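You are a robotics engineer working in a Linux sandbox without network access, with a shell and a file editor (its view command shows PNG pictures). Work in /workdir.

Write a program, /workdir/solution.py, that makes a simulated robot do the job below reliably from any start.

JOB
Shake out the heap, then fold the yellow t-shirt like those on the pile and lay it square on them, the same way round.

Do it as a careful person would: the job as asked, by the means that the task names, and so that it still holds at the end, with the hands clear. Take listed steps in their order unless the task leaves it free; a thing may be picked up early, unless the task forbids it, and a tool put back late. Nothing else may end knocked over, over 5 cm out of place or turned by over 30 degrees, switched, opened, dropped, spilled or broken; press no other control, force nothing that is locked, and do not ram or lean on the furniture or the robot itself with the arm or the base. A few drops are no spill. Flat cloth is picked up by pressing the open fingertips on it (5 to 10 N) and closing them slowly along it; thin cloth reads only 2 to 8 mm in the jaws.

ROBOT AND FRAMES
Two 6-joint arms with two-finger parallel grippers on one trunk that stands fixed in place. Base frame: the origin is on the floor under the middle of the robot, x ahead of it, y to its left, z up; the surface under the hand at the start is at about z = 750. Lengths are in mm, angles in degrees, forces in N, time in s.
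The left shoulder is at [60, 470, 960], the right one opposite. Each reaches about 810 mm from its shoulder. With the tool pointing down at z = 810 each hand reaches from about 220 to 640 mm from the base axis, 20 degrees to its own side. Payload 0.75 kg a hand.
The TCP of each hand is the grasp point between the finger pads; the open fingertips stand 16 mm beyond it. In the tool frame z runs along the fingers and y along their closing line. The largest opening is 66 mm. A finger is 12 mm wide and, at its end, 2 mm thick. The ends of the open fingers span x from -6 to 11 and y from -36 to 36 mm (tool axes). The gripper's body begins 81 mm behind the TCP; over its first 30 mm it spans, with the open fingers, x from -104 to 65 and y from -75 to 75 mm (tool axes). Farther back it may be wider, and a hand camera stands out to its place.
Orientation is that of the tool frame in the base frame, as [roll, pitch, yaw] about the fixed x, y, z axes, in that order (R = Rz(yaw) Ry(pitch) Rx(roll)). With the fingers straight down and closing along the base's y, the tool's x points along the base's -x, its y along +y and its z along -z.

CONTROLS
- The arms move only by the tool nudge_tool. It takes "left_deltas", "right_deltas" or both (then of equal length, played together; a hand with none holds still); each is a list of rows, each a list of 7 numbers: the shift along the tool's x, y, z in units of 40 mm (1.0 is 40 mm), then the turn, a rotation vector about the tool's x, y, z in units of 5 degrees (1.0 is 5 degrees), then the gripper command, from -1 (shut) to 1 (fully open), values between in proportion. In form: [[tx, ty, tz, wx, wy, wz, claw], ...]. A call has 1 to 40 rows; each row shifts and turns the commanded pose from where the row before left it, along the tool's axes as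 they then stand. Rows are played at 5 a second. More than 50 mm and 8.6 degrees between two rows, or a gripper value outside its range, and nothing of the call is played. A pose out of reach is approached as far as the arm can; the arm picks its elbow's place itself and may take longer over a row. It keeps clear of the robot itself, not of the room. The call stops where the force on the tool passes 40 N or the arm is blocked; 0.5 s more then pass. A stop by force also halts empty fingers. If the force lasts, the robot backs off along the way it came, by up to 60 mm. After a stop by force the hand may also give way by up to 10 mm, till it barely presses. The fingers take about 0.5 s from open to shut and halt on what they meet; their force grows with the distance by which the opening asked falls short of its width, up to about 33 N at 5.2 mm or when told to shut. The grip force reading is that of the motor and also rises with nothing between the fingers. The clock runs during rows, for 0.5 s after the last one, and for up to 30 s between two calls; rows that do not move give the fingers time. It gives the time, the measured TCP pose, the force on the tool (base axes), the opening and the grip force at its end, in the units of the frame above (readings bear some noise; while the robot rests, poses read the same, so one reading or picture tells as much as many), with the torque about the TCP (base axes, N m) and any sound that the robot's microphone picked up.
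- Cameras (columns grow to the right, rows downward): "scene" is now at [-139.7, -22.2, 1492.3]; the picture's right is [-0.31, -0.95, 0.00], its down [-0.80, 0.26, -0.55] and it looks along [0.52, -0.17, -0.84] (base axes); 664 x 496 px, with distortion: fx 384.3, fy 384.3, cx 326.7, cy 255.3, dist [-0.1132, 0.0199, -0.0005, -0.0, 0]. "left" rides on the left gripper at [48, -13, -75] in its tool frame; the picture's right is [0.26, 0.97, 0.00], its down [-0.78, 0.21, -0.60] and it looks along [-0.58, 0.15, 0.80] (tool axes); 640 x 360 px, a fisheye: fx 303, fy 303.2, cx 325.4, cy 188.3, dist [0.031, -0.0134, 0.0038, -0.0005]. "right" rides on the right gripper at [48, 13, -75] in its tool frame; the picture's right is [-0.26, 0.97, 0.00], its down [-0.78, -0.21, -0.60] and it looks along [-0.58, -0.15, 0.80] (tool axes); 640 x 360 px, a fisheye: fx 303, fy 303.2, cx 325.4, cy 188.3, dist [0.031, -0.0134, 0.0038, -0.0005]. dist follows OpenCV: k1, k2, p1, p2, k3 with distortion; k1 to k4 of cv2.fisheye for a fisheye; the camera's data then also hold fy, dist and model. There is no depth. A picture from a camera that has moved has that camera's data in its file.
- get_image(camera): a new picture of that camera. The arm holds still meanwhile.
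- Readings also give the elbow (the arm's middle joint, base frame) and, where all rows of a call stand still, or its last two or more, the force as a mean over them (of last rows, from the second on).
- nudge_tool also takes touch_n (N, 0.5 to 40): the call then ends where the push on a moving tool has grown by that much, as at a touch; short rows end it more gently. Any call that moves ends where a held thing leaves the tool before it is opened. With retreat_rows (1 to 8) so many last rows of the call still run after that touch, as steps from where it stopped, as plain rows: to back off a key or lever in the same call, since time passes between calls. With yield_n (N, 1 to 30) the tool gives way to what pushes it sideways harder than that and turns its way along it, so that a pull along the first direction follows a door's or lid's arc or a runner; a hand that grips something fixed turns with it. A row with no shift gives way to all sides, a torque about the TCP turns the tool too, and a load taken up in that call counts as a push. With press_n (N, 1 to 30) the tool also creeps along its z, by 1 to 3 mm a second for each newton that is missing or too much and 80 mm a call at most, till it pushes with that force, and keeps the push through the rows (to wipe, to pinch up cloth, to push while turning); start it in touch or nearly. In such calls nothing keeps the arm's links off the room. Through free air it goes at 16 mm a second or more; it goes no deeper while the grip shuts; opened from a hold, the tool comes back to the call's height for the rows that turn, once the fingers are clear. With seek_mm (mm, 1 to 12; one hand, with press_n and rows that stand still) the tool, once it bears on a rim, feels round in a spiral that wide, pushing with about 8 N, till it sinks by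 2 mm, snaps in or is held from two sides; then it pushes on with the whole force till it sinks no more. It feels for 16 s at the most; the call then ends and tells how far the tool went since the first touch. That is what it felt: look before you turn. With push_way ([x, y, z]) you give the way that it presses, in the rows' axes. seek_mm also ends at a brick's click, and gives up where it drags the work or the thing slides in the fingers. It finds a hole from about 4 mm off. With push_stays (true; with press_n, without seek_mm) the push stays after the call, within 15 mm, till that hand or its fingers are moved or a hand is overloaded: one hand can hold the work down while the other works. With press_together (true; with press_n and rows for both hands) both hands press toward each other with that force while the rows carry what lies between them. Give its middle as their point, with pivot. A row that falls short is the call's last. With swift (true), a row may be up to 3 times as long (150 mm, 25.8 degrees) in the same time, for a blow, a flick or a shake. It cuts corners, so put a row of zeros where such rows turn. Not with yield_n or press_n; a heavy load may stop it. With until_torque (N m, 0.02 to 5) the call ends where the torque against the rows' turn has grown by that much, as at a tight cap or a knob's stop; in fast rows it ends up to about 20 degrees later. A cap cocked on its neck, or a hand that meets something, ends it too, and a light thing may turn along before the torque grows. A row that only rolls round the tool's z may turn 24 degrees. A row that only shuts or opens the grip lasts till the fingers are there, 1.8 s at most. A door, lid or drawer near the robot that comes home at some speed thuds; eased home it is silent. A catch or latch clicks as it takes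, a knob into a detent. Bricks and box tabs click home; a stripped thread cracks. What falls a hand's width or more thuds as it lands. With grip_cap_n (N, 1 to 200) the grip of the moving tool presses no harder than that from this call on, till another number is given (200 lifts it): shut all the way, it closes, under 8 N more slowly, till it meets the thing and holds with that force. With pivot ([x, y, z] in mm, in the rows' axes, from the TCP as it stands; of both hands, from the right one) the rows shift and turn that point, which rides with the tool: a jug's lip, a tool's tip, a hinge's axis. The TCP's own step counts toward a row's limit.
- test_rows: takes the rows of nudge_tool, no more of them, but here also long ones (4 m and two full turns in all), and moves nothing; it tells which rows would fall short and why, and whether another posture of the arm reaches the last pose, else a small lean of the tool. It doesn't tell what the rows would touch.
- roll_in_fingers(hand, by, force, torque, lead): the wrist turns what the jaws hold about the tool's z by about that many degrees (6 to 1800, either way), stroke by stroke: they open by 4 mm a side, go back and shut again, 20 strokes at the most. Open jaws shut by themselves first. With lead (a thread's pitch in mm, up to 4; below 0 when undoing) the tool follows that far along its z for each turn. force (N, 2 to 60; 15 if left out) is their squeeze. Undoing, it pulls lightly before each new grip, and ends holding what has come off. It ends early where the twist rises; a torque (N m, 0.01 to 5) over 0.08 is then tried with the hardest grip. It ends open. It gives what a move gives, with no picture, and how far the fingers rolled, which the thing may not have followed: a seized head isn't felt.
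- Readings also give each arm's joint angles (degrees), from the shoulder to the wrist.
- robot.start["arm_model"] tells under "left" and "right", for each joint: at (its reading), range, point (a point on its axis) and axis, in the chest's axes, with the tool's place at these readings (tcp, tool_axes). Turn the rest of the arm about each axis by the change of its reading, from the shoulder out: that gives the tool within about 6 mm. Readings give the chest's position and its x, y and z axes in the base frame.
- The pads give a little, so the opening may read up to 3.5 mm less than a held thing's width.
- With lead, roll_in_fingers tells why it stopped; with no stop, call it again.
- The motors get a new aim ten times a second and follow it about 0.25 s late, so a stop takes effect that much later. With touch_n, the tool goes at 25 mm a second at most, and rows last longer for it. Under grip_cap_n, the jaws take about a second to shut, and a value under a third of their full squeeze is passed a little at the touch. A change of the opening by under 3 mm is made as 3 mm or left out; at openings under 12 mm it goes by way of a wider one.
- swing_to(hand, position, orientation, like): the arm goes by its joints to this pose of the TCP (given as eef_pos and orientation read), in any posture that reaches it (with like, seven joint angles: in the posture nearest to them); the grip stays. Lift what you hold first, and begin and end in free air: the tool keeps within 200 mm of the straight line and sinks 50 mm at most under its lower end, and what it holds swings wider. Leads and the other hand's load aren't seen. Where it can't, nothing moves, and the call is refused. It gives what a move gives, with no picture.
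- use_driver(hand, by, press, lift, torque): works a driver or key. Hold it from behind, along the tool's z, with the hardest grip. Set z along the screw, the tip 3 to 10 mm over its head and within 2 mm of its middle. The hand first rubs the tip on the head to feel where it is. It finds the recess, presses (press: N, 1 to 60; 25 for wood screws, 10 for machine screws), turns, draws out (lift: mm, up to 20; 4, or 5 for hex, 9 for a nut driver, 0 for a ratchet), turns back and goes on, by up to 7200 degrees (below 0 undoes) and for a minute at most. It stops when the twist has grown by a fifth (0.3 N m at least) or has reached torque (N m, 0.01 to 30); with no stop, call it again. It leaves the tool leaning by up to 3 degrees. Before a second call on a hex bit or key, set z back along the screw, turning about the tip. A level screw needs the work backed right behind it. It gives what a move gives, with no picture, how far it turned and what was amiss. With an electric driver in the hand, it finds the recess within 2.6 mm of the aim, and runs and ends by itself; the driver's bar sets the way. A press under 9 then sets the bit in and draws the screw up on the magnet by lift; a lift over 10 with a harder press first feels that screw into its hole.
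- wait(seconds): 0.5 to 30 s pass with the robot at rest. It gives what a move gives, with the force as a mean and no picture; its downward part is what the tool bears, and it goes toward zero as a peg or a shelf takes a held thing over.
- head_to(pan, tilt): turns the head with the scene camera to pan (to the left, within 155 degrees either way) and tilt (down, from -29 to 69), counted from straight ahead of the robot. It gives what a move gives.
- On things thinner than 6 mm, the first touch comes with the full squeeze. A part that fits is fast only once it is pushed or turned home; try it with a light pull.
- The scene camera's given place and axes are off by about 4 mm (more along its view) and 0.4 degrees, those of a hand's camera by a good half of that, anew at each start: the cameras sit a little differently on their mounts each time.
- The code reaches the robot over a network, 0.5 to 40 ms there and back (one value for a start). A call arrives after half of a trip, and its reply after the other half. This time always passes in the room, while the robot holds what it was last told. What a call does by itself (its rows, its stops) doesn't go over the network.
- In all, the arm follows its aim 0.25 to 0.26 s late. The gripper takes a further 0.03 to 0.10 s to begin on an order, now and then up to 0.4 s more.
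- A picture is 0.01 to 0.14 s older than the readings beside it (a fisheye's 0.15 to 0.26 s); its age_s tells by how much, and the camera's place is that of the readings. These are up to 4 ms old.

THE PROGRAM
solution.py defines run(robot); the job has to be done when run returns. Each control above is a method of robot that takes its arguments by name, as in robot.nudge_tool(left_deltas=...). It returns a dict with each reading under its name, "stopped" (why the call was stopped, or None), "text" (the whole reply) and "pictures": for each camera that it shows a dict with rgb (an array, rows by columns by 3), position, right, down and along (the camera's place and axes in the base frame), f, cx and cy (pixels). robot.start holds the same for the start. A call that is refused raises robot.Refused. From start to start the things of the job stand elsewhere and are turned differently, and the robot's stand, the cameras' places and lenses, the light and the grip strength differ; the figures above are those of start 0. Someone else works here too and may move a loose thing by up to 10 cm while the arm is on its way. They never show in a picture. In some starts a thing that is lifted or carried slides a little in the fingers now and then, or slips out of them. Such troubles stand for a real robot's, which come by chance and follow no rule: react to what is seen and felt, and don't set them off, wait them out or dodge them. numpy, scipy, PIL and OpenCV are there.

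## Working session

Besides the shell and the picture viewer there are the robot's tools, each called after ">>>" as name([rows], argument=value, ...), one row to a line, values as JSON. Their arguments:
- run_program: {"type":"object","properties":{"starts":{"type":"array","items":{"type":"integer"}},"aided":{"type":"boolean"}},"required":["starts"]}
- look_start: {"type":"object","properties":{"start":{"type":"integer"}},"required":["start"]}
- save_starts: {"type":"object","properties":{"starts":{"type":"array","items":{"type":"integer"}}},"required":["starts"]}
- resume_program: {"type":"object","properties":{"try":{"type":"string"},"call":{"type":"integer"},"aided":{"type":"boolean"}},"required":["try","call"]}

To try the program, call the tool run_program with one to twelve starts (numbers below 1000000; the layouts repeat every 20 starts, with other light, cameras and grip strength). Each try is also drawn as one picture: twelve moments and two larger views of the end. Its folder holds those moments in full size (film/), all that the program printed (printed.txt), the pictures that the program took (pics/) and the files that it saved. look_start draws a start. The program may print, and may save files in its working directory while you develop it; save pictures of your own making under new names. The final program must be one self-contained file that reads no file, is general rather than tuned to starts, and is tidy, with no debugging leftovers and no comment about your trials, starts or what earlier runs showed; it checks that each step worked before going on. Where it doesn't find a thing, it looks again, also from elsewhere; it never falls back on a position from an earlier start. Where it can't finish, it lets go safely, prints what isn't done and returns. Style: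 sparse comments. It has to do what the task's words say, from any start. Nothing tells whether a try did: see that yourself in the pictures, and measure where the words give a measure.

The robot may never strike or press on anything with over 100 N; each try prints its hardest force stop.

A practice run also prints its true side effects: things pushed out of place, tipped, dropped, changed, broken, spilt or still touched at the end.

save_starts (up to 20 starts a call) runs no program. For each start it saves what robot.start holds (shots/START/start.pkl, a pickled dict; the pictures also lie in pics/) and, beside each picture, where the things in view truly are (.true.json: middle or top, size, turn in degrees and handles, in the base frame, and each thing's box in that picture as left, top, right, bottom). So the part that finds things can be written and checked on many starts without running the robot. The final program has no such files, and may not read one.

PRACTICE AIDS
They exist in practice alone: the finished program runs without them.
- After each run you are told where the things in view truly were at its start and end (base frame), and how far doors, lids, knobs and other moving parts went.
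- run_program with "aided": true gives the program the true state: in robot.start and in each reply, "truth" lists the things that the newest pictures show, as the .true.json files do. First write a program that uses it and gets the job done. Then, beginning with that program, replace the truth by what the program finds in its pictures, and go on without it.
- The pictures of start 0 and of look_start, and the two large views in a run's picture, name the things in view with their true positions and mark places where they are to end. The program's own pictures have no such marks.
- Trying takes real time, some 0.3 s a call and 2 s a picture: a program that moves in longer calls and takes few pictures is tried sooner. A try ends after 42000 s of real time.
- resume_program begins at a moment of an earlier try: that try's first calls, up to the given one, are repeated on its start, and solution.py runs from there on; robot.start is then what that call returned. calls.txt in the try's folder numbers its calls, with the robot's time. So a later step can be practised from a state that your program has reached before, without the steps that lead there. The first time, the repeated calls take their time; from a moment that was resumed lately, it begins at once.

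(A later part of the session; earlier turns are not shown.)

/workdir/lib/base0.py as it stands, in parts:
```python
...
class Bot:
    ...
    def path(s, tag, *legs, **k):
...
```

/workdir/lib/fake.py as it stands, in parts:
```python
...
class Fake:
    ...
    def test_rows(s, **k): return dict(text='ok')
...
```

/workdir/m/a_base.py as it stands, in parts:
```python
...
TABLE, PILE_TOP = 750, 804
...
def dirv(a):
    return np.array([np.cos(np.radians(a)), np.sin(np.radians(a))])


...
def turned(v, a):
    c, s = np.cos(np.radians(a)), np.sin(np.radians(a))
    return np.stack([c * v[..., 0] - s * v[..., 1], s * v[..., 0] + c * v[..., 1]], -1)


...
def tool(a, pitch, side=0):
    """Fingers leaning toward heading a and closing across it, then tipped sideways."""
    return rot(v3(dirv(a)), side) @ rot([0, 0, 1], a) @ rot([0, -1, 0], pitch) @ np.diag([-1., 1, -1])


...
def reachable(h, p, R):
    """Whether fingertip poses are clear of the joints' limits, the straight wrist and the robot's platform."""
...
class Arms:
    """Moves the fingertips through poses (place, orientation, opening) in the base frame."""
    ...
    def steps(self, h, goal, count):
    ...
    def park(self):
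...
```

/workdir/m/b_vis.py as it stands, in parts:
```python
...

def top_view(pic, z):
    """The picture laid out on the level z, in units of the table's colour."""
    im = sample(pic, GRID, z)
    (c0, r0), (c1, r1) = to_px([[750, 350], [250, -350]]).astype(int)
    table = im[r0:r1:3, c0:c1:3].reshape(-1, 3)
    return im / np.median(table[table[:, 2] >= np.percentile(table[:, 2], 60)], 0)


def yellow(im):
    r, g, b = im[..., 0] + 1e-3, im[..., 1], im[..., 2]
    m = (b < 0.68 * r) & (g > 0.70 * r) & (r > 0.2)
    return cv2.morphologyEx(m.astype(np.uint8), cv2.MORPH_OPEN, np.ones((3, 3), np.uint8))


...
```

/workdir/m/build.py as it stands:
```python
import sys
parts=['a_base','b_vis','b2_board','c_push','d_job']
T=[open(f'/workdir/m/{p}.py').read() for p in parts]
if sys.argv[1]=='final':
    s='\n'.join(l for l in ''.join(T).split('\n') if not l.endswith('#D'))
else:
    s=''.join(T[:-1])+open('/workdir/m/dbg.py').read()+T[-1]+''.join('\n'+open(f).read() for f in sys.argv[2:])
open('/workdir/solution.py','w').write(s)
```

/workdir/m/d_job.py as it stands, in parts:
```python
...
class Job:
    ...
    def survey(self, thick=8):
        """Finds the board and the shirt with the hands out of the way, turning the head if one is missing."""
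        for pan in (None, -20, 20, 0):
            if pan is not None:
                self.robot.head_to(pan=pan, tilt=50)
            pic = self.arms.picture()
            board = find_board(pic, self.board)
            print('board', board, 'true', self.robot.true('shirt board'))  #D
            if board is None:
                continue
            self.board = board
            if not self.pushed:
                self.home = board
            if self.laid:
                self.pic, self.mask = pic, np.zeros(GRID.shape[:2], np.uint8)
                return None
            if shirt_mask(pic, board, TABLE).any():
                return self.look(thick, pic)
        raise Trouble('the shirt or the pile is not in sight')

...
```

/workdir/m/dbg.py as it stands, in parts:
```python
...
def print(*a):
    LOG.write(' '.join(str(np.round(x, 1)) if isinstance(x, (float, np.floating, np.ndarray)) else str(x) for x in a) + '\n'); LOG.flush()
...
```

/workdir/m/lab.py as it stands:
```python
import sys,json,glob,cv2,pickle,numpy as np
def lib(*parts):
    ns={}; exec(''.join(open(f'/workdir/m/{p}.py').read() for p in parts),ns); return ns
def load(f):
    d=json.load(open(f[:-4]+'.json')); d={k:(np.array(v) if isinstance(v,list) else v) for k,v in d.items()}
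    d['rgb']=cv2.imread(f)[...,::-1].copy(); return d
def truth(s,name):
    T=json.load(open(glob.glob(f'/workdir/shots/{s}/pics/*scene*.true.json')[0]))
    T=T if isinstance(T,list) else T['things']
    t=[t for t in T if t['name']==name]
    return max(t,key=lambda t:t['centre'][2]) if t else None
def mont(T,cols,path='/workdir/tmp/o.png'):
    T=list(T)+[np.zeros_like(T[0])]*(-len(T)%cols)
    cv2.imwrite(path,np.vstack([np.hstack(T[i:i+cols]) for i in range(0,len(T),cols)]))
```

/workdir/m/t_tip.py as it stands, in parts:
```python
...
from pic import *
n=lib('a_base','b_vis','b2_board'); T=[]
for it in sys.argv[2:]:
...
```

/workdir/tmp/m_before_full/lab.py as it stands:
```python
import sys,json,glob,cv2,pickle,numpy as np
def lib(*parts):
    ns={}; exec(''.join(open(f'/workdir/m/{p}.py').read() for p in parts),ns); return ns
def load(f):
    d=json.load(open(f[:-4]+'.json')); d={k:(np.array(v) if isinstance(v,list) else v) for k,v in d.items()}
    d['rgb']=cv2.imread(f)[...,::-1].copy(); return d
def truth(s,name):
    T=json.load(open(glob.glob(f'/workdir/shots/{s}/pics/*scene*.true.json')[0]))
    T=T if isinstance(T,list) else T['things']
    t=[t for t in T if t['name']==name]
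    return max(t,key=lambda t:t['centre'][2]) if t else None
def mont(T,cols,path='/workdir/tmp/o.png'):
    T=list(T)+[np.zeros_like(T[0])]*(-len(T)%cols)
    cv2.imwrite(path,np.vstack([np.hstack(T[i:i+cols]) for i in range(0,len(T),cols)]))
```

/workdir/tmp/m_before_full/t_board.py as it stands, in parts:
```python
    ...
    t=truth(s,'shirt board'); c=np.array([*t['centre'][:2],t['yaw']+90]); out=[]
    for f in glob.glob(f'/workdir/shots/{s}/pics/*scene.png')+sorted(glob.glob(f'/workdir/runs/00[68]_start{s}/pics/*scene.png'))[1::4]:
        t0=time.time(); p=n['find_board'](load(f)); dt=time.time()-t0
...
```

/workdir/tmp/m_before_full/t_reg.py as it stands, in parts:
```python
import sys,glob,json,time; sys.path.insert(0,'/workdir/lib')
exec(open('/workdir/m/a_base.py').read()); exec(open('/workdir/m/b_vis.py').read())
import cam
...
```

View /workdir/tmp/o.png

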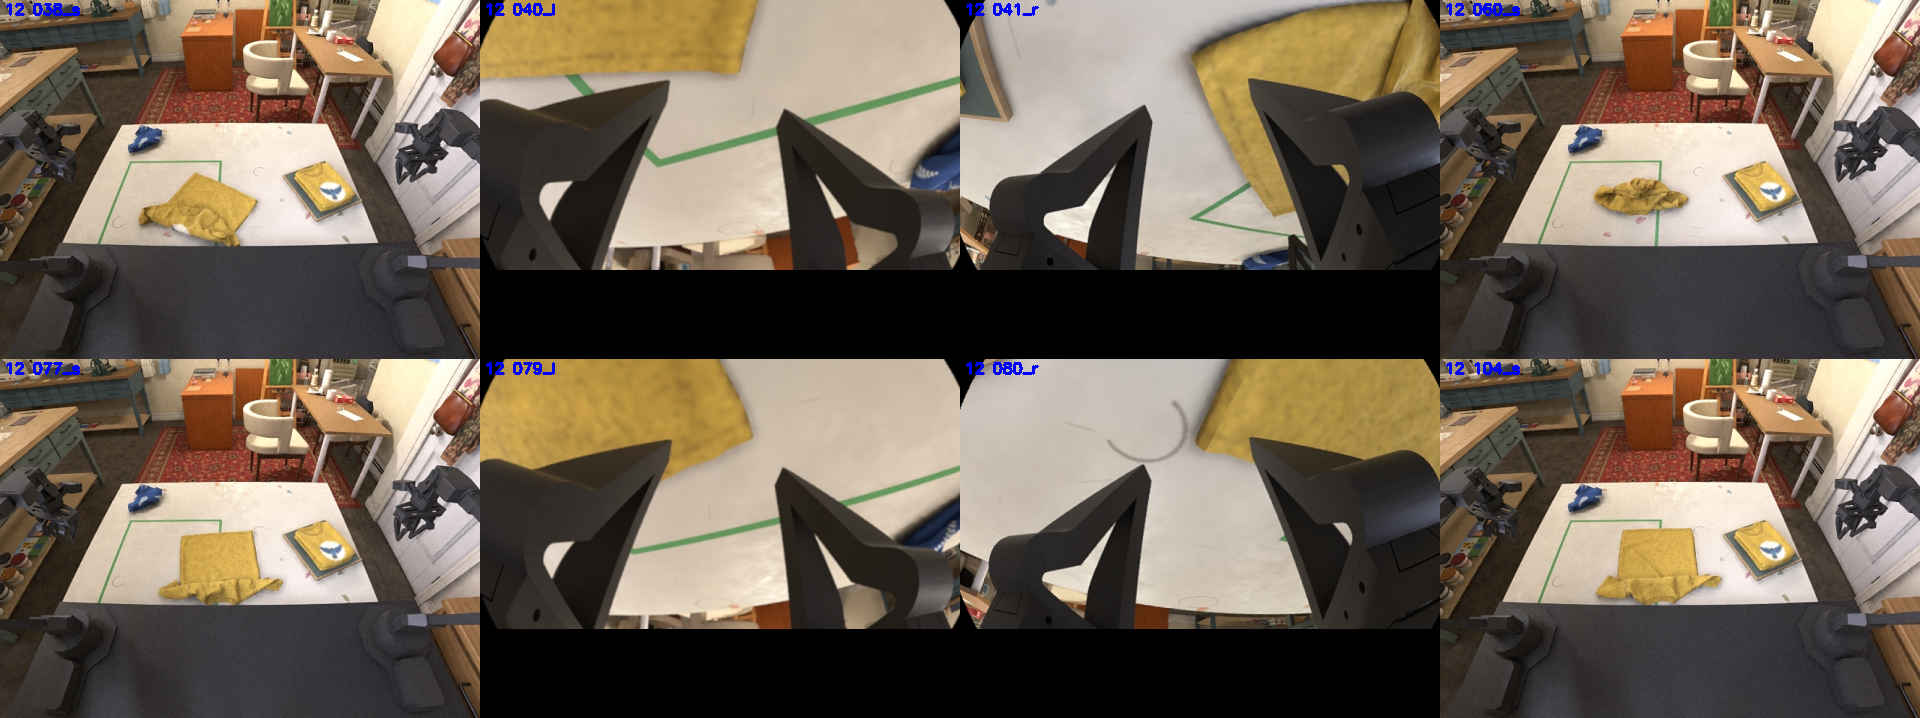

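```bash
cd /workdir; cat > m/sk.py <<'E'
import sys,re,glob; sys.path.insert(0,'/workdir/m')
from lab import *
n=lib('a_base'); turned,dirv,wrap=n['turned'],n['dirv'],n['wrap']
A=lambda s:np.array(re.findall(r'-?\d+\.?\d*',s),float)
for r in sys.argv[1:]:
  for d in sorted(glob.glob(f'/workdir/runs/{r}*'),key=lambda d:int(d.split('start')[-1])):
    print(d.split('/')[-1]); pend=None
    L=open(d+'/log.txt').read().split('\n')
    for i,l in enumerate(L):
        if l.startswith('board ['):
            b=A(l.split('true')[0])
            if pend:
                b0,g,k0,k1,w=pend; da=k1[2]-k0[2]; p=np.r_[k1[:2]+turned(b0[:2]-k0[:2],da),b0[2]+da]
                e=dirv(k0[2]); loc=turned(k0[:2]-b0[:2],-k0[2]); mv=turned(k1[:2]-k0[:2],-k0[2]); err=turned(b[:2]-p[:2],-k0[2])
                print('   ',b0.round(),'goal',g.round(),'pred',p.round(),'got',b.round(),'| push',round(k0[2]),'off',loc[1].round(),'move',mv.round(),'err',err.round(),round(b[2]-p[2]),w)
                pend=None
        m=re.match(r'goal (\[.*?\]) plan \(array\((.*?)\), array\((.*?)\), (.*)',l+L[i+1] if i+1<len(L) and not L[i+1].startswith('#') else l)
        if m: pend=b,A(m[1]),A(m[2]),A(m[3]),m[4][:14]
E
python3 m/sk.py 025; sed -n '/^goal.*array/,/park/p' runs/025_start5/log.txt | cut -c1-150 | tail -75
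```

```text
025_start0
    [ 398. -420.  -10.] goal [ 380. -265.   24.] pred [ 376. -268.   26.] got [ 380. -274.   25.] | push 80 off -80.0 move [215.  -8.] err [-5. -5.] -1 ('right', 14))
    [ 380. -274.   25.] goal [ 398. -420.  -10.] pred [ 399. -426.  -11.] got [ 402. -429.  -10.] | push 295 off 80.0 move [215.   8.] err [4. 2.] 1 ('right', 14))
025_start1
    [ 458. -378.   24.] goal [ 385. -260.   24.] pred [ 377. -259.   24.] got [ 397. -258.   27.] | push 114 off -20.0 move [142.  25.] err [ -7. -19.] 3 ('right', 14))
    [ 397. -258.   27.] goal [ 458. -378.   24.] pred [ 457. -376.   27.] got [ 467. -371.   32.] | push 297 off -0.0 move [132.   0.] err [ 0. 11.] 4 ('right', 14))
025_start2
    [ 430. -335.  -31.] goal [ 450. -360.  -30.] pred [ 453. -363.  -30.] got [ 457. -352.  -31.] | push -31 off 40.0 move [ 33. -14.] err [-2. 11.] -1 ('right', 14))
    [ 458. -352.  -31.] goal [ 380. -275.   24.] pred [ 395. -438.   -1.] got [ 420. -449.   -2.] | push 239 off -60.0 move [153. -61.] err [-4. 27.] -2 ('right', 14))
025_start3
    [ 425. -430.   29.] goal [ 380. -260.   24.] pred [ 381. -256.   19.] got [ 358. -262.   17.] | push 119 off 40.0 move [182. -26.] err [ 6. 23.] -2 ('right', 14))
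    [ 358. -262.   17.] goal [ 425. -430.   29.] pred [ 426. -428.   27.] got [ 426. -433.   26.] | push 287 off -20.0 move [185.  -5.] err [ 4. -1.] -1 ('right', 14))
025_start5
    [ 432. -312.   -4.] goal [ 420. -340.   10.] pred [ 421. -346.    8.] got [ 433. -346.    6.] | push 266 off -80.0 move [ 54. -32.] err [-1. 12.] -2 ('right', 14))
    [ 433. -346.    6.] goal [ 380. -280.   24.] pred [ 398. -339.   11.] got [ 395. -351.   10.] | push 186 off 0.0 move [ 35. -21.] err [ 4. 12.] -1 ('right', 14))
    [ 395. -351.   10.] goal [ 380. -280.   24.] pred [ 375. -282.   22.] got [ 376. -286.   23.] | push 100 off -60.0 move [ 87. -17.] err [-4. -0.] 1 ('right', 14))
    [ 376. -286.   23.] goal [ 432. -312.   -4.] pred [ 445. -369.   16.] got [ 416. -384.   19.] | push 293 off -20.0 move [102.  45.] err [  2. -32.] 3 ('right', 14))
    [ 416. -384.   19.] goal [ 432. -312.   -4.] pred [ 426. -240.   13.] got [ 386. -253.   14.] | push 109 off 60.0 move [140. -44.] err [ 1. 42.] 1 ('right', 14))
    [ 386. -253.   14.] goal [ 432. -312.   -4.] pred [ 419. -317.    1.] got [ 397. -325.    4.] | push 284 off 20.0 move [77. 42.] err [  3. -23.] 2 ('right', 14))
    [ 397. -325.    4.] goal [ 432. -312.   -4.] pred [ 410. -359.   -3.] got [ 398. -366.    0.] | push 274 off 20.0 move [37. 23.] err [  7. -12.] 3 ('right', 14))
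    [ 398. -366.    0.] goal [ 432. -312.   -4.] pred [ 421. -311.   -6.] got [ 401. -319.   -6.] | push 90 off 80.0 move [ 64. -12.] err [-8. 20.] -1 ('right', 14))
    [ 401. -319.   -6.] goal [ 432. -312.   -4.] pred [ 425. -318.   -8.] got [ 418. -320.   -6.] | push -6 off -0.0 move [24.  7.] err [-7. -3.] 3 ('right', 14))
025_start7
025_start8
025_start9
    [ 377. -351.   -4.] goal [ 380. -275.   24.] pred [ 380. -268.   20.] got [ 374. -266.   14.] | push 86 off -80.0 move [126. -39.] err [1. 6.] -6 ('right', 14))
    [ 374. -266.   14.] goal [ 377. -351.   -4.] pred [ 380. -349.   -6.] got [ 380. -347.   -6.] | push 284 off 80.0 move [116.  21.] err [-2.  1.] -1 ('right', 14))
025_start12
    [ 419. -237.   28.] goal [ 400. -340.   10.] pred [ 430. -381.   21.] got [ 477. -369.   23.] | push 298 off 60.0 move [140. -44.] err [12. 47.] 2 ('right', 14))
025_start15
    [ 477. -306.   30.] goal [ 460. -340.   10.] pred [ 452. -280.   19.] got [ 460. -274.   20.] | push 120 off 60.0 move [47. 29.] err [  1. -10.] 1 ('right', 14))
    [ 460. -274.   20.] goal [ 440. -340.   10.] pred [ 456. -346.   13.] got [ 469. -351.   10.] | push 290 off 80.0 move [ 77. -15.] err [ 9. 11.] -3 ('right', 14))
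    [ 469. -351.   10.] goal [ 380. -265.   24.] pred [ 407. -263.   21.] got [ 442. -245.   18.] | push 100 off -80.0 move [114.  25.] err [ 12. -38.] -3 ('right', 14))
    [ 442. -245.   18.] goal [ 380. -265.   24.] pred [ 447. -317.   30.] got [ 465. -304.   28.] | push 288 off -20.0 move [ 77. -42.] err [-7. 21.] -2 ('right', 14))
    [ 465. -304.   28.] goal [ 380. -265.   24.] pred [ 472. -339.   34.] got [ 481. -333.   32.] | push 298 off -20.0 move [ 37. -23.] err [-1. 11.] -2 ('right', 14))
    [ 481. -333.   32.] goal [ 380. -265.   24.] pred [ 401. -261.   25.] got [ 437. -245.   20.] | push 122 off -20.0 move [102.  45.] err [ -5. -39.] -4 ('right', 14))
    [ 437. -245.   20.] goal [ 477. -306.   30.] pred [ 478. -304.   28.] got [ 469. -311.   29.] | push 290 off -60.0 move [79.  1.] err [  3. -10.] 1 ('right', 14))
025_start18
025_start19
    [ 407. -477.   -1.] goal [ 380. -290.   24.] pred [ 374. -289.   21.] got [ 384. -293.   16.] | push 89 off -40.0 move [211.  -6.] err [ -4. -10.] -5 ('right', 14))
    [ 384. -293.   16.] goal [ 380. -290.   24.] pred [ 372. -293.   21.] got [ 368. -298.   18.] | push 196 off -80.0 move [ 17. -13.] err [5. 4.] -2 ('right', 14))
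    [ 368. -298.   18.] goal [ 380. -290.   24.] pred [ 368. -286.   22.] got [ 367. -294.   20.] | push 108 off -80.0 move [ 17. -12.] err [-7.  3.] -3 ('right', 14))
    [ 367. -294.   20.] goal [ 407. -477.   -1.] pred [ 396. -471.   -1.] got [ 385. -474.   -4.] | push 290 off 40.0 move [198.   8.] err [ -0. -11.] -3 ('right', 14))
#160 nudge_tool press<stroke<slide_board dt 2 11:04 clock 194.7 stop None
    r [370, -96, 759] lag [1, 5, 3] F [1, 0, 3] w 66.1 q [-11, 68, -44]
#161 nudge_tool press<stroke<slide_board dt 3 11:04 clock 195.4 stop None
    r [369, -98, 756] lag [1, 4, 3] F [1, 1, 2] w 66.1 q [-11, 68, -44]
#162 nudge_tool press<stroke<slide_board dt 3 11:04 clock 196.1 stop None
    r [369, -98, 753] lag [1, 5, 3] F [0, 1, 2] w 66.1 q [-11, 68, -44]
#163 nudge_tool press<stroke<slide_board dt 3 11:04 clock 196.8 stop None
    r [369, -99, 752] lag [1, 5, 4] F [1, 2, 7] w 66.1 q [-11, 67, -44]
#164 nudge_tool press<stroke<slide_board dt 3 11:04 clock 197.5 stop None
    r [369, -99, 752] lag [2, 5, 6] F [-1, 0, 7] w 66.1 q [-11, 67, -44]
#165 nudge_tool press<stroke<slide_board dt 6 11:04 clock 198.2 stop None
    r [369, -99, 752] lag [2, 5, 7] F [-2, -1, 10] w 66.1 q [-11, 67, -44]
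#166 nudge_tool stroke<slide_board<push_back dt 24 11:04 clock 200.8 stop None
    r [433, -177, 751] lag [-3, 14, 2] F [1, 4, 5] w 66.1 q [-11, 65, -44]
#167 nudge_tool stroke<slide_board<push_back dt 9 11:05 clock 201.5 stop None
    r [433, -189, 751] lag [-3, 17, 2] F [4, 9, 6] w 66.1 q [-11, 64, -45]
#168 nudge_tool stroke<slide_board<push_back dt 7 11:05 clock 203.2 stop None
    r [437, -153, 915] lag [1, -2, -15] F [0, 0, -3] w 66.1 q [-10, 95, -46]
#169 nudge_tool park<slide_board<push_back dt 2 11:05 clock 204.6 stop None
goal [ 432.  -312.    -3.5] plan (array([ 409.63687122, -204.0028534 ,  273.5       ]), array([ 435.12221694, -239.78689944,  267.32894172]), ('right'
#171 nudge_tool stroke<slide_board<push_back dt 18 11:05 clock 208.4 stop None
    r [408, -169, 765] lag [0, 3, 3] F [1, 1, 3] w 64.2 q [-11, 66, -43]
#172 nudge_tool press<stroke<slide_board dt 8 11:05 clock 209.2 stop None
    r [408, -168, 762] lag [1, 4, 3] F [1, 0, 3] w 64.2 q [-11, 65, -43]
#173 nudge_tool press<stroke<slide_board dt 7 11:05 clock 209.9 stop None
    r [408, -169, 760] lag [2, 4, 3] F [0, 0, 4] w 64.2 q [-11, 65, -43]
#174 nudge_tool press<stroke<slide_board dt 3 11:05 clock 210.6 stop None
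    r [408, -169, 757] lag [1, 4, 3] F [1, 1, 3] w 64.2 q [-11, 64, -43]
#175 nudge_tool press<stroke<slide_board dt 5 11:05 clock 211.3 stop None
    r [407, -169, 754] lag [2, 4, 3] F [1, 1, 4] w 64.2 q [-11, 64, -43]
#176 nudge_tool press<stroke<slide_board dt 2 11:05 clock 212.0 stop None
    r [407, -170, 752] lag [2, 4, 2] F [1, 0, 2] w 64.2 q [-11, 64, -42]
#177 nudge_tool press<stroke<slide_board dt 1 11:05 clock 212.7 stop None
    r [407, -170, 751] lag [3, 5, 5] F [-2, 0, 8] w 64.2 q [-11, 64, -42]
#178 nudge_tool stroke<slide_board<push_back dt 13 11:06 clock 214.7 stop None
    r [433, -221, 751] lag [-2, 14, 1] F [2, 6, 1] w 64.2 q [-11, 61, -43]
#179 nudge_tool stroke<slide_board<push_back dt 8 11:06 clock 215.4 stop None
    r [432, -233, 751] lag [-2, 15, 0] F [6, 8, 4] w 64.2 q [-12, 60, -44]
#180 nudge_tool stroke<slide_board<push_back dt 8 11:06 clock 217.1 stop None
    r [438, -198, 916] lag [1, -3, -14] F [1, 1, -4] w 64.2 q [-10, 90, -46]
#181 nudge_tool park<slide_board<push_back dt 2 11:06 clock 218.5 stop None
goal [ 432.  -312.    -3.5] plan (array([ 318., -486.,   90.]), array([ 329.52259982, -421.95952236,   84.13297077]), ('right', 14))
#183 nudge_tool stroke<slide_board<push_back dt 5 11:06 clock 222.1 stop None
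    r [321, -513, 762] lag [3, 5, 0] F [1, -1, 3] w 66.1 q [24, 36, -131]
#184 nudge_tool press<stroke<slide_board dt 1 11:06 clock 222.8 stop None
    r [321, -514, 758] lag [4, 4, -1] F [0, -1, 3] w 66.1 q [24, 35, -131]
#185 nudge_tool press<stroke<slide_board dt 1 11:06 clock 223.6 stop None
    r [321, -513, 756] lag [4, 4, -1] F [1, -1, 4] w 66.1 q [25, 35, -132]
#186 nudge_tool press<stroke<slide_board dt 1 11:06 clock 224.3 stop None
    r [320, -513, 755] lag [4, 5, 0] F [0, -1, 3] w 66.1 q [25, 34, -132]
#187 nudge_tool press<stroke<slide_board dt 1 11:06 clock 225.0 stop None
    r [319, -513, 753] lag [4, 5, 1] F [1, -1, 8] w 66.1 q [25, 34, -132]
#188 nudge_tool stroke<slide_board<push_back dt 20 11:06 clock 227.3 stop None
    r [328, -428, 754] lag [-1, -1, -3] F [0, -5, -3] w 66.1 q [32, 29, -114]
#189 nudge_tool stroke<slide_board<push_back dt 5 11:07 clock 229.0 stop None
    r [323, -460, 922] lag [-2, 6, -8] F [0, 0, -4] w 66.1 q [16, 67, -102]
#190 nudge_tool park<slide_board<push_back dt 4 11:07 clock 230.3 stop None
goal [ 432.  -312.    -3.5] plan (array([ 271.83565876, -304.28358221,   -6.5       ]), array([ 296.25398606, -299.64991036,   -8.052092  ]), ('right'
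#192 nudge_tool stroke<slide_board<push_back dt 7 11:07 clock 233.2 stop None
    r [238, -299, 763] lag [-2, 2, 1] F [-4, -3, 3] w 66.1 q [-12, 21, 64]
#193 nudge_tool press<stroke<slide_board dt 1 11:07 clock 233.9 stop None
    r [237, -298, 760] lag [-2, 3, 1] F [-4, -3, 3] w 66.1 q [-5, 20, 57]
#194 nudge_tool press<stroke<slide_board dt 3 11:07 clock 234.6 stop None
    r [238, -298, 758] lag [-1, 4, 1] F [-4, -2, 2] w 66.1 q [0, 21, 50]
#195 nudge_tool press<stroke<slide_board dt 2 11:07 clock 235.5 stop None
    r [237, -299, 755] lag [-2, 3, 1] F [-4, -2, 4] w 66.1 q [10, 23, 38]
#196 nudge_tool press<stroke<slide_board dt 2 11:07 clock 236.2 stop None
    r [237, -299, 753] lag [-1, 3, 2] F [-5, -4, 12] w 66.1 q [14, 24, 32]
#197 nudge_tool stroke<slide_board<push_back dt 15 11:07 clock 238.0 stop None
    r [286, -297, 755] lag [-5, 2, -1] F [-9, -3, 4] w 66.1 q [-34, 20, 85]
#198 nudge_tool stroke<slide_board<push_back dt 17 11:07 clock 238.9 stop None
    r [290, -297, 755] lag [-6, 2, -1] F [-9, -1, 3] w 66.1 q [-33, 20, 83]
#199 nudge_tool stroke<slide_board<push_back dt 9 11:08 clock 240.7 stop None
    r [251, -295, 924] lag [0, -1, -6] F [-1, 0, -4] w 66.1 q [-14, 59, 68]
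#200 nudge_tool park<slide_board<push_back dt 2 11:08 clock 241.6 stop None
```

```bash
cd /workdir; for d in runs/025_*; do echo -n "$d: "; grep -B1 "nudge_tool stroke" $d/log.txt | grep -B0 "^    r" | awk '{gsub(/[\[\],]/," "); if ($12>=7 && $4<765) printf "%s(%s) ", $4, $12}'; echo; done; cat > m/t_table.py <<'E'
import sys; sys.path.insert(0,'/workdir/m')
from lab import *
n=lib('a_base','b_vis','b2_board'); T=[]
fs=[]
for s in range(20):
    c=sorted(glob.glob(f'/workdir/runs/*_start{s}/pics/00[1-4]_scene.png'))
    fs.append(c[-1] if c else glob.glob(f'/workdir/shots/{s}/pics/*scene.png')[0])
for s,f in enumerate(fs):
    pic=load(f); im=n['top_view'](pic,750); v=(im[...,::-1]*200).clip(0,255).astype(np.uint8).copy()
    if 'table_mask' in n:
        m=n['table_mask'](pic); cv2.drawContours(v,cv2.findContours(m,0,1)[0],-1,(0,0,255),2)
    b=n['find_board'](pic)
    if b is not None: cv2.polylines(v,[n['to_px'](n['corners'](b,130,120)).astype(np.int32)],True,(255,0,0),2)
    v=cv2.resize(v,None,fx=.6,fy=.6,interpolation=cv2.INTER_AREA); cv2.putText(v,f'{s} {f.split("/")[3]} {None if b is None else b.round()}',(4,14),0,.5,(0,255,255),2); T.append(v)
mont(T,4)
E
python3 - <<'E'
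s=open('/workdir/m/b_vis.py').read()
s=s.replace('''def yellow(im):''','''def table_mask(pic):
    light = cv2.morphologyEx((top_view(pic, TABLE)[..., 0] > .6).astype(np.uint8), cv2.MORPH_OPEN, np.ones((9, 9)))
    top = max(cv2.findContours(light, cv2.RETR_EXTERNAL, cv2.CHAIN_APPROX_SIMPLE)[0], key=cv2.contourArea)
    return cv2.fillConvexPoly(0 * light, cv2.convexHull(top), 1)


def yellow(im):''')
open('/workdir/m/b_vis.py','w').write(s)
E
python3 m/t_table.py
```

```text
runs/025_start0: 752(9) 751(8) 
runs/025_start1: 750(8) 751(9) 
runs/025_start12: 749(9) 
runs/025_start15: 751(7) 752(9) 750(8) 752(8) 752(11) 751(10) 752(9) 
runs/025_start18: 
runs/025_start19: 752(8) 753(11) 751(9) 753(8) 
runs/025_start2: 754(9) 752(8) 
runs/025_start3: 751(7) 752(8) 
runs/025_start5: 752(7) 753(8) 752(8) 752(7) 751(8) 752(10) 751(8) 753(8) 753(12) 
runs/025_start7: 
runs/025_start8: 
runs/025_start9: 752(11) 752(10) 
```

View /workdir/tmp/o.png

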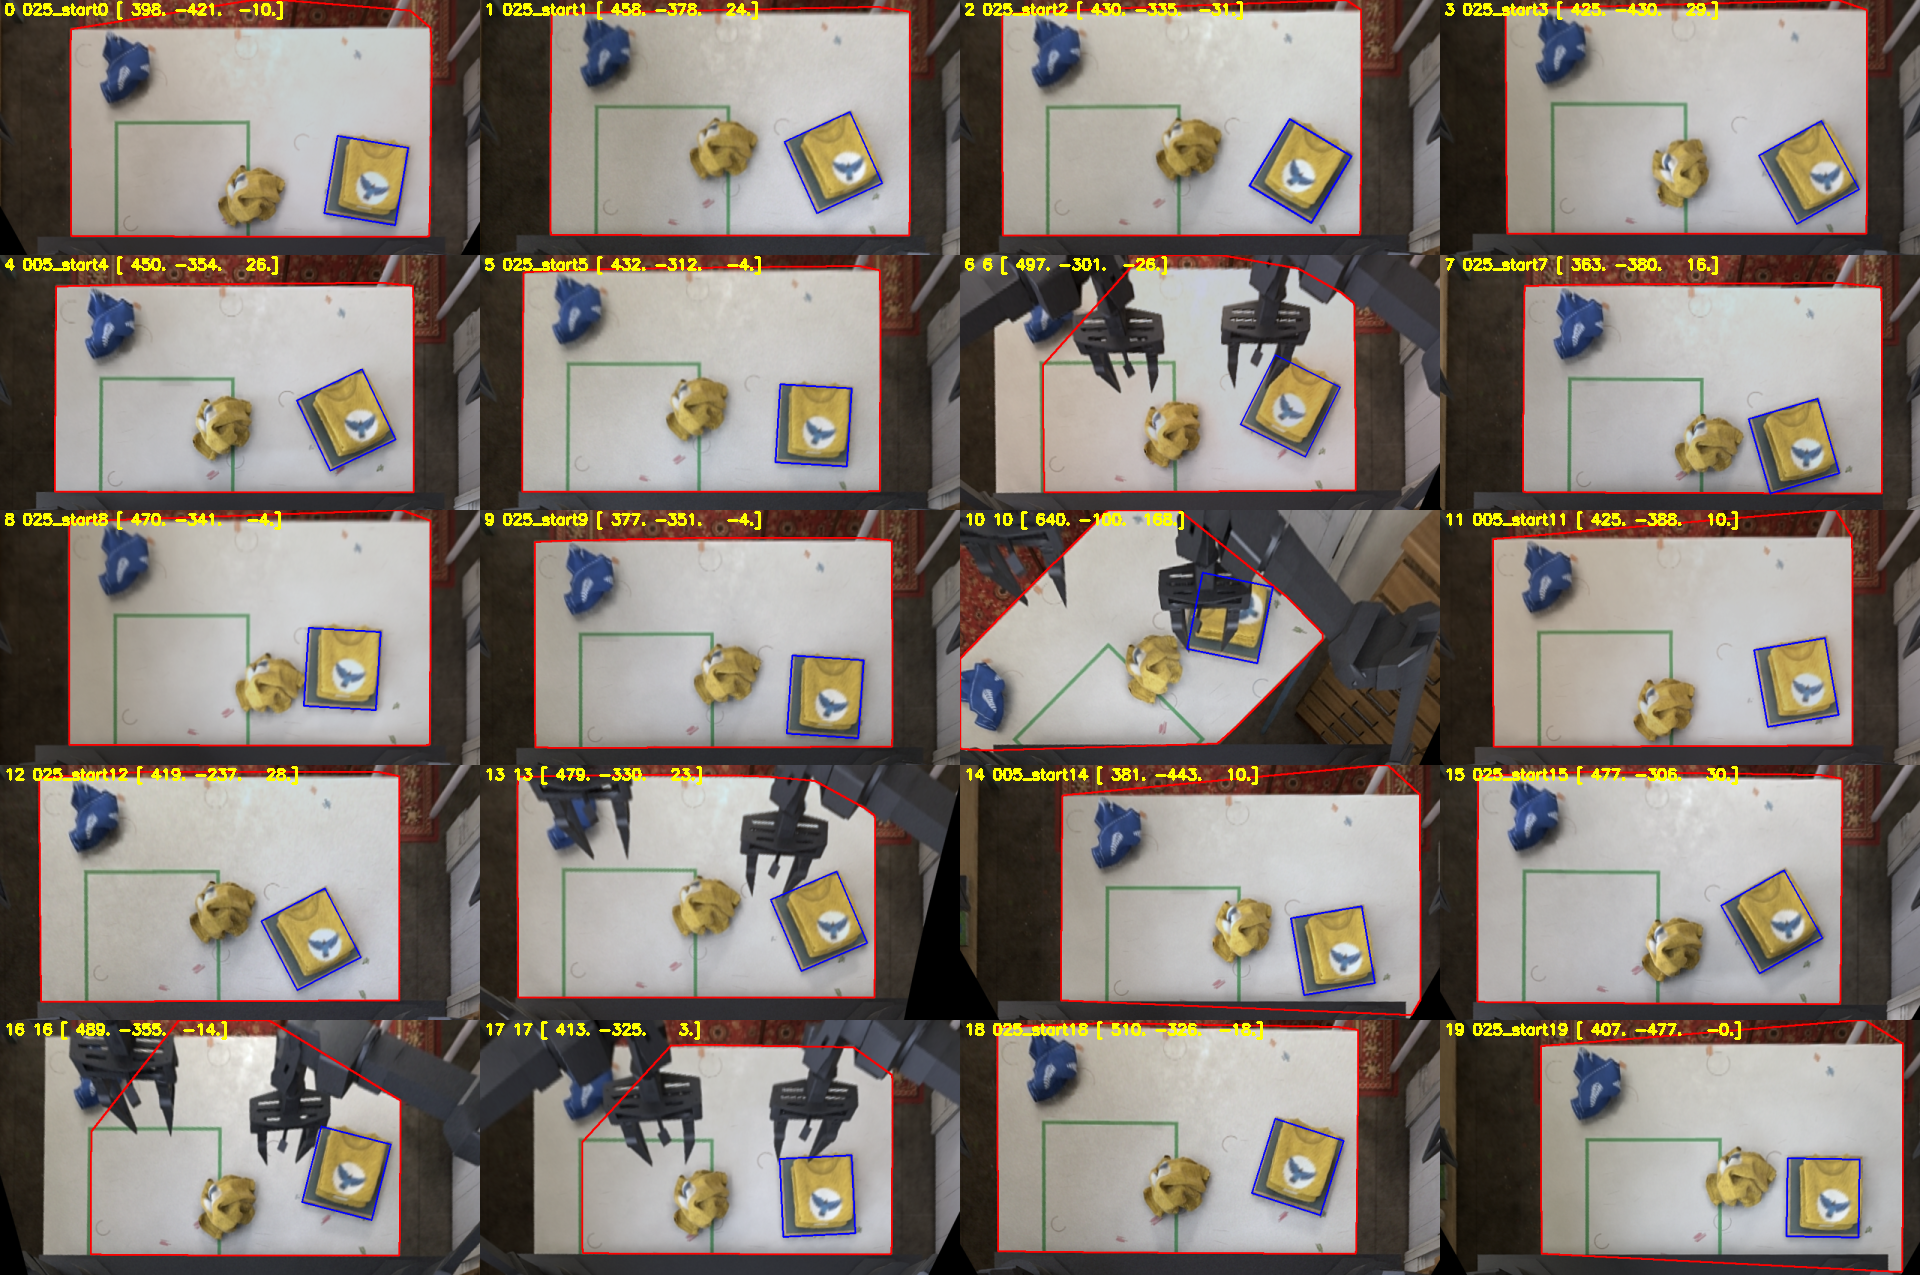

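```bash
cd /workdir; cat > m/r_probe.py <<'E'
def run(robot):
    arms = Arms(robot); arms.park()
    h = 'right'; home = arms.aim[h]
    for y in (-250, -350):
      for a in (-20, 10):
        for pitch in (-8, 0, 7, 14):
            out = []
            for x in (180, 195, 210, 225, 240):
                arms.aim[h] = home; R = tool(a, pitch)
                rows = [r for g in ((np.array([300., y, 930]), R, 66), (np.array([x, y, 930.]), R, 66), (np.array([x, y, 752.]), R, 66)) for r, _ in arms.steps(h, g, 4)]
                t = robot.test_rows(right_deltas=rows)['text']
                out.append((x, bool(reachable(h, np.array([x, y, 752.]), R)), t[:110].replace('\n', ' ')))
            print(y, a, pitch)
            for o in out: print('    ', o)
E
python3 m/build.py dev m/r_probe.py
```

```text
(no output)
```

>>> run_program(starts=[10], aided=true)

```text
start 10: the program ran to its end; ended at 4 s after 81 calls; force stops 0; side effects: none; picture: runs/028_start10/film.png
truly, at the start (base frame, mm): t-shirt middle [458.0, 145.0, 780.0], its own corners (two of the hem, then the upper outer ends) [[438.0, 127.0, 762.0], [462.0, 127.0, 751.0], [546.0, 86.0, 751.0], [395.0, 228.0, 766.0]], the middle of its top edge [498.0, 182.0, 752.0], 22% lying open; folded t-shirt middle [625.0, -95.0, 793.0], turned -11.0 degrees; folded t-shirt middle [626.0, -97.0, 772.0], turned -12.0 degrees; shirt board middle [624.0, -95.0, 756.0], turned -11.0 degrees
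truly, at the end (base frame, mm): t-shirt middle [458.0, 145.0, 780.0], its own corners (two of the hem, then the upper outer ends) [[438.0, 127.0, 762.0], [462.0, 127.0, 751.0], [546.0, 86.0, 751.0], [395.0, 228.0, 766.0]], the middle of its top edge [498.0, 182.0, 752.0], 22% lying open; napkin middle [378.0, 699.0, 768.0], its own corners [[379.0, 749.0, 751.0], [469.0, 721.0, 751.0], [330.0, 755.0, 751.0], [287.0, 740.0, 751.0]], 22% lying open
```

```bash
cd /workdir; grep -v "^#\|TEXT" runs/028_start10/log.txt | cut -c1-140 | head -104
```

```text
-250 -20 -8
     (180, False, "right hand would fall short: row 11, 12 (row 11: the arm would meet the robot's body; short by 38.0 mm and 0.0")
     (195, False, "right hand would fall short: row 11, 12 (row 11: the arm would meet the robot's body; short by 24.0 mm and 0.0")
     (210, False, 'every row is in reach')
     (225, False, 'every row is in reach')
     (240, False, 'every row is in reach')
-250 -20 0
     (180, False, "right hand would fall short: row 11, 12 (row 11: the arm would meet the robot's body; short by 35.0 mm and 0.0")
     (195, False, "right hand would fall short: row 11, 12 (row 11: the arm would meet the robot's body; short by 32.0 mm and 0.0")
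     (210, False, "right hand would fall short: row 12 (row 12: the arm would meet the robot's body; short by 24.0 mm and 0.0 deg")
     (225, False, 'every row is in reach')
     (240, False, 'every row is in reach')
-250 -20 7
     (180, False, "right hand would fall short: row 11, 12 (row 11: the arm would meet the robot's body; short by 37.0 mm and 0.0")
     (195, False, "right hand would fall short: row 11, 12 (row 11: the arm would meet the robot's body; short by 34.0 mm and 0.0")
     (210, False, "right hand would fall short: row 12 (row 12: the arm would meet the robot's body; short by 41.0 mm and 0.0 deg")
     (225, False, "right hand would fall short: row 12 (row 12: the arm would meet the robot's body; short by 16.0 mm and 0.0 deg")
     (240, False, 'every row is in reach')
-250 -20 14
     (180, False, "right hand would fall short: row 11, 12 (row 11: the arm would meet the robot's body; short by 37.0 mm and 0.0")
     (195, False, "right hand would fall short: row 11, 12 (row 11: the arm would meet the robot's body; short by 32.0 mm and 0.0")
     (210, False, "right hand would fall short: row 11, 12 (row 11: the arm would meet the robot's body; short by 7.0 mm and 0.0 ")
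     (225, False, "right hand would fall short: row 12 (row 12: the arm would meet the robot's body; short by 28.0 mm and 0.0 deg")
     (240, False, "right hand would fall short: row 12 (row 12: the arm would meet the robot's body; short by 5.0 mm and 0.0 degr")
-250 10 -8
     (180, False, "right hand would fall short: row 11, 12 (row 11: the arm would meet the robot's body; short by 34.0 mm and 0.0")
     (195, False, "right hand would fall short: row 12 (row 12: the arm would meet the robot's body; short by 28.0 mm and 0.0 deg")
     (210, False, 'every row is in reach')
     (225, False, 'every row is in reach')
     (240, False, 'every row is in reach')
-250 10 0
     (180, False, "right hand would fall short: row 11, 12 (row 11: the arm would meet the robot's body; short by 35.0 mm and 0.0")
     (195, False, "right hand would fall short: row 11, 12 (row 11: the arm would meet the robot's body; short by 14.0 mm and 0.0")
     (210, False, "right hand would fall short: row 12 (row 12: the arm would meet the robot's body; short by 13.0 mm and 0.0 deg")
     (225, False, 'every row is in reach')
     (240, False, 'every row is in reach')
-250 10 7
     (180, False, "right hand would fall short: row 11, 12 (row 11: the arm would meet the robot's body; short by 35.0 mm and 0.0")
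     (195, False, "right hand would fall short: row 11, 12 (row 11: the arm would meet the robot's body; short by 20.0 mm and 0.0")
     (210, False, "right hand would fall short: row 12 (row 12: the arm would meet the robot's body; short by 24.0 mm and 0.0 deg")
     (225, False, 'every row is in reach')
     (240, False, 'every row is in reach')
-250 10 14
     (180, False, "right hand would fall short: row 11, 12 (row 11: the arm would meet the robot's body; short by 37.0 mm and 0.0")
     (195, False, "right hand would fall short: row 11, 12 (row 11: the arm would meet the robot's body; short by 24.0 mm and 0.0")
     (210, False, "right hand would fall short: row 12 (row 12: the arm would meet the robot's body; short by 39.0 mm and 0.0 deg")
     (225, False, "right hand would fall short: row 12 (row 12: the arm would meet the robot's body; short by 20.0 mm and 0.0 deg")
     (240, False, "right hand would fall short: row 12 (row 12: the arm would meet the robot's body; short by 7.0 mm and 0.0 degr")
-350 -20 -8
     (180, False, "right hand would fall short: row 11, 12 (row 11: the arm would meet the robot's body; short by 40.0 mm and 0.0")
     (195, False, "right hand would fall short: row 11, 12 (row 11: the arm would meet the robot's body; short by 18.0 mm and 0.0")
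     (210, False, 'every row is in reach')
     (225, False, 'every row is in reach')
     (240, False, 'every row is in reach')
-350 -20 0
     (180, False, "right hand would fall short: row 11, 12 (row 11: the arm would meet the robot's body; short by 40.0 mm and 0.0")
     (195, False, "right hand would fall short: row 11, 12 (row 11: the arm would meet the robot's body; short by 28.0 mm and 0.0")
     (210, False, "right hand would fall short: row 12 (row 12: the arm would meet the robot's body; short by 29.0 mm and 0.0 deg")
     (225, False, 'every row is in reach')
     (240, False, 'every row is in reach')
-350 -20 7
     (180, False, "right hand would fall short: row 11, 12 (row 11: the arm would meet the robot's body; short by 42.0 mm and 0.0")
     (195, False, "right hand would fall short: row 11, 12 (row 11: the arm would meet the robot's body; short by 32.0 mm and 0.0")
     (210, False, "right hand would fall short: row 12 (row 12: the arm would meet the robot's body; short by 43.0 mm and 0.0 deg")
     (225, False, "right hand would fall short: row 12 (row 12: the arm would meet the robot's body; short by 19.0 mm and 0.0 deg")
     (240, False, 'every row is in reach')
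-350 -20 14
     (180, False, "right hand would fall short: row 11, 12 (row 11: the arm would meet the robot's body; short by 42.0 mm and 0.0")
     (195, False, "right hand would fall short: row 11, 12 (row 11: the arm would meet the robot's body; short by 33.0 mm and 0.0")
     (210, False, "right hand would fall short: row 11, 12 (row 11: the arm would meet the robot's body; short by 8.0 mm and 0.0 ")
     (225, False, "right hand would fall short: row 12 (row 12: the arm would meet the robot's body; short by 33.0 mm and 0.0 deg")
     (240, False, "right hand would fall short: row 12 (row 12: the arm would meet the robot's body; short by 12.0 mm and 0.0 deg")
-350 10 -8
     (180, False, "right hand would fall short: row 11, 12 (row 11: the arm would meet the robot's body; short by 38.0 mm and 0.0")
     (195, False, "right hand would fall short: row 12 (row 12: the arm would meet the robot's body; short by 25.0 mm and 0.0 deg")
     (210, False, 'every row is in reach')
     (225, False, 'every row is in reach')
     (240, False, 'every row is in reach')
-350 10 0
     (180, False, "right hand would fall short: row 11, 12 (row 11: the arm would meet the robot's body; short by 39.0 mm and 0.0")
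     (195, False, "right hand would fall short: row 11, 12 (row 11: the arm would meet the robot's body; short by 10.0 mm and 0.0")
     (210, False, "right hand would fall short: row 12 (row 12: the arm would meet the robot's body; short by 18.0 mm and 0.0 deg")
     (225, False, 'every row is in reach')
     (240, False, 'every row is in reach')
-350 10 7
     (180, False, "right hand would fall short: row 11, 12 (row 11: the arm would meet the robot's body; short by 40.0 mm and 0.0")
     (195, False, "right hand would fall short: row 11, 12 (row 11: the arm would meet the robot's body; short by 20.0 mm and 0.0")
     (210, False, "right hand would fall short: row 12 (row 12: the arm would meet the robot's body; short by 29.0 mm and 0.0 deg")
     (225, False, "right hand would fall short: row 12 (row 12: the arm would meet the robot's body; short by 4.0 mm and 0.0 degr")
     (240, False, "right hand would fall short: row 12 (row 12: the arm would meet the robot's body; short by 4.0 mm and 0.0 degr")
-350 10 14
     (180, False, "right hand would fall short: row 11, 12 (row 11: the arm would meet the robot's body; short by 42.0 mm and 0.0")
     (195, False, "right hand would fall short: row 11, 12 (row 11: the arm would meet the robot's body; short by 25.0 mm and 0.0")
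     (210, False, "right hand would fall short: row 12 (row 12: the arm would meet the robot's body; short by 40.0 mm and 0.0 deg")
     (225, False, "right hand would fall short: row 12 (row 12: the arm would meet the robot's body; short by 23.0 mm and 0.0 deg")
     (240, False, "right hand would fall short: row 12 (row 12: the arm would meet the robot's body; short by 12.0 mm and 0.0 deg")
```

```bash
cd /workdir; grep -h "^strip\|^top\|^packet" runs/025_start{0,1,3,5,9,15,19,2}/log.txt; python3 m/pic.py 8 240 '025_0,1,3,5,9,15,19,2:look<fold_side:0,1@210,460,150,360' '025_0,1,3,5,9,15,19,2:look<fold_half:0@210,460,150,360' '025_0,1,3,5,9,15,19,2:survey<slide_board<do:0@210,460,150,360'
```

```text
strip [659.3  26.7] 4.5 [82, 85, 81, 80, 76, 73, 70, 71, 73, 72]
top -367.5 length 229.0
top -367.5 length 217.5
packet [404.6   6. ] 8.1 top -123.1 end 109.1 [94, 93, 96, 95, 93, 94, 89, 89]
strip [660.2  21.9] 3.5 [80, 81, 79, 79, 75, 73, 70, 71, 70, 71]
top -362.9 length 233.4
top -362.9 length 217.0
packet [405.3   8. ] 5.6 top -117.7 end 111.7 [82, 80, 90, 90, 89, 90, 87, 86]
strip [667.3  29.6] 4.7 [74, 70, 75, 75, 74, 77, 75, 75, 83, 76]
top -361.1 length 238.3
top -361.1 length 219.3
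packet [414.7  14.1] 7.6 top -121.8 end 113.9 [82, 74, 81, 84, 86, 86, 87, 86]
strip [653.    7.6] 1.8 [87, 81, 82, 82, 77, 79, 74, 72, 75, 73]
top -370.6 length 223.0
packet [398.8  -4.9] 2.0 top -118.3 end 110.2 [83, 86, 94, 94, 92, 92, 89, 90]
strip [655.9  20. ] 2.1 [73, 75, 77, 77, 74, 74, 69, 71, 74, 69]
top -359.6 length 228.0
top -359.6 length 216.6
packet [407.   -3.9] 0.0 top -118.2 end 111.0 [76, 69, 86, 81, 86, 84, 84, 84]
strip [658.   -6.6] -2.9 [82, 81, 83, 84, 80, 79, 73, 81, 81, 74]
top -366.4 length 235.0
top -366.4 length 214.8
packet [396.4  11.5] -0.8 top -120.8 end 113.5 [83, 80, 92, 90, 92, 93, 88, 90]
strip [670.   17.4] 5.4 [80, 82, 82, 81, 79, 80, 87, 77, 74, 77]
top -365.9 length 235.6
top -365.9 length 219.7
packet [414.6 -12.7] 12.7 top -126.8 end 112.7 [92, 78, 92, 92, 105, 97, 94, 95]
strip [660.4  34.7] 8.4 [79, 76, 77, 76, 74, 77, 72, 72, 74, 72]
top -347.8 length 226.8
top -347.8 length 218.9
```

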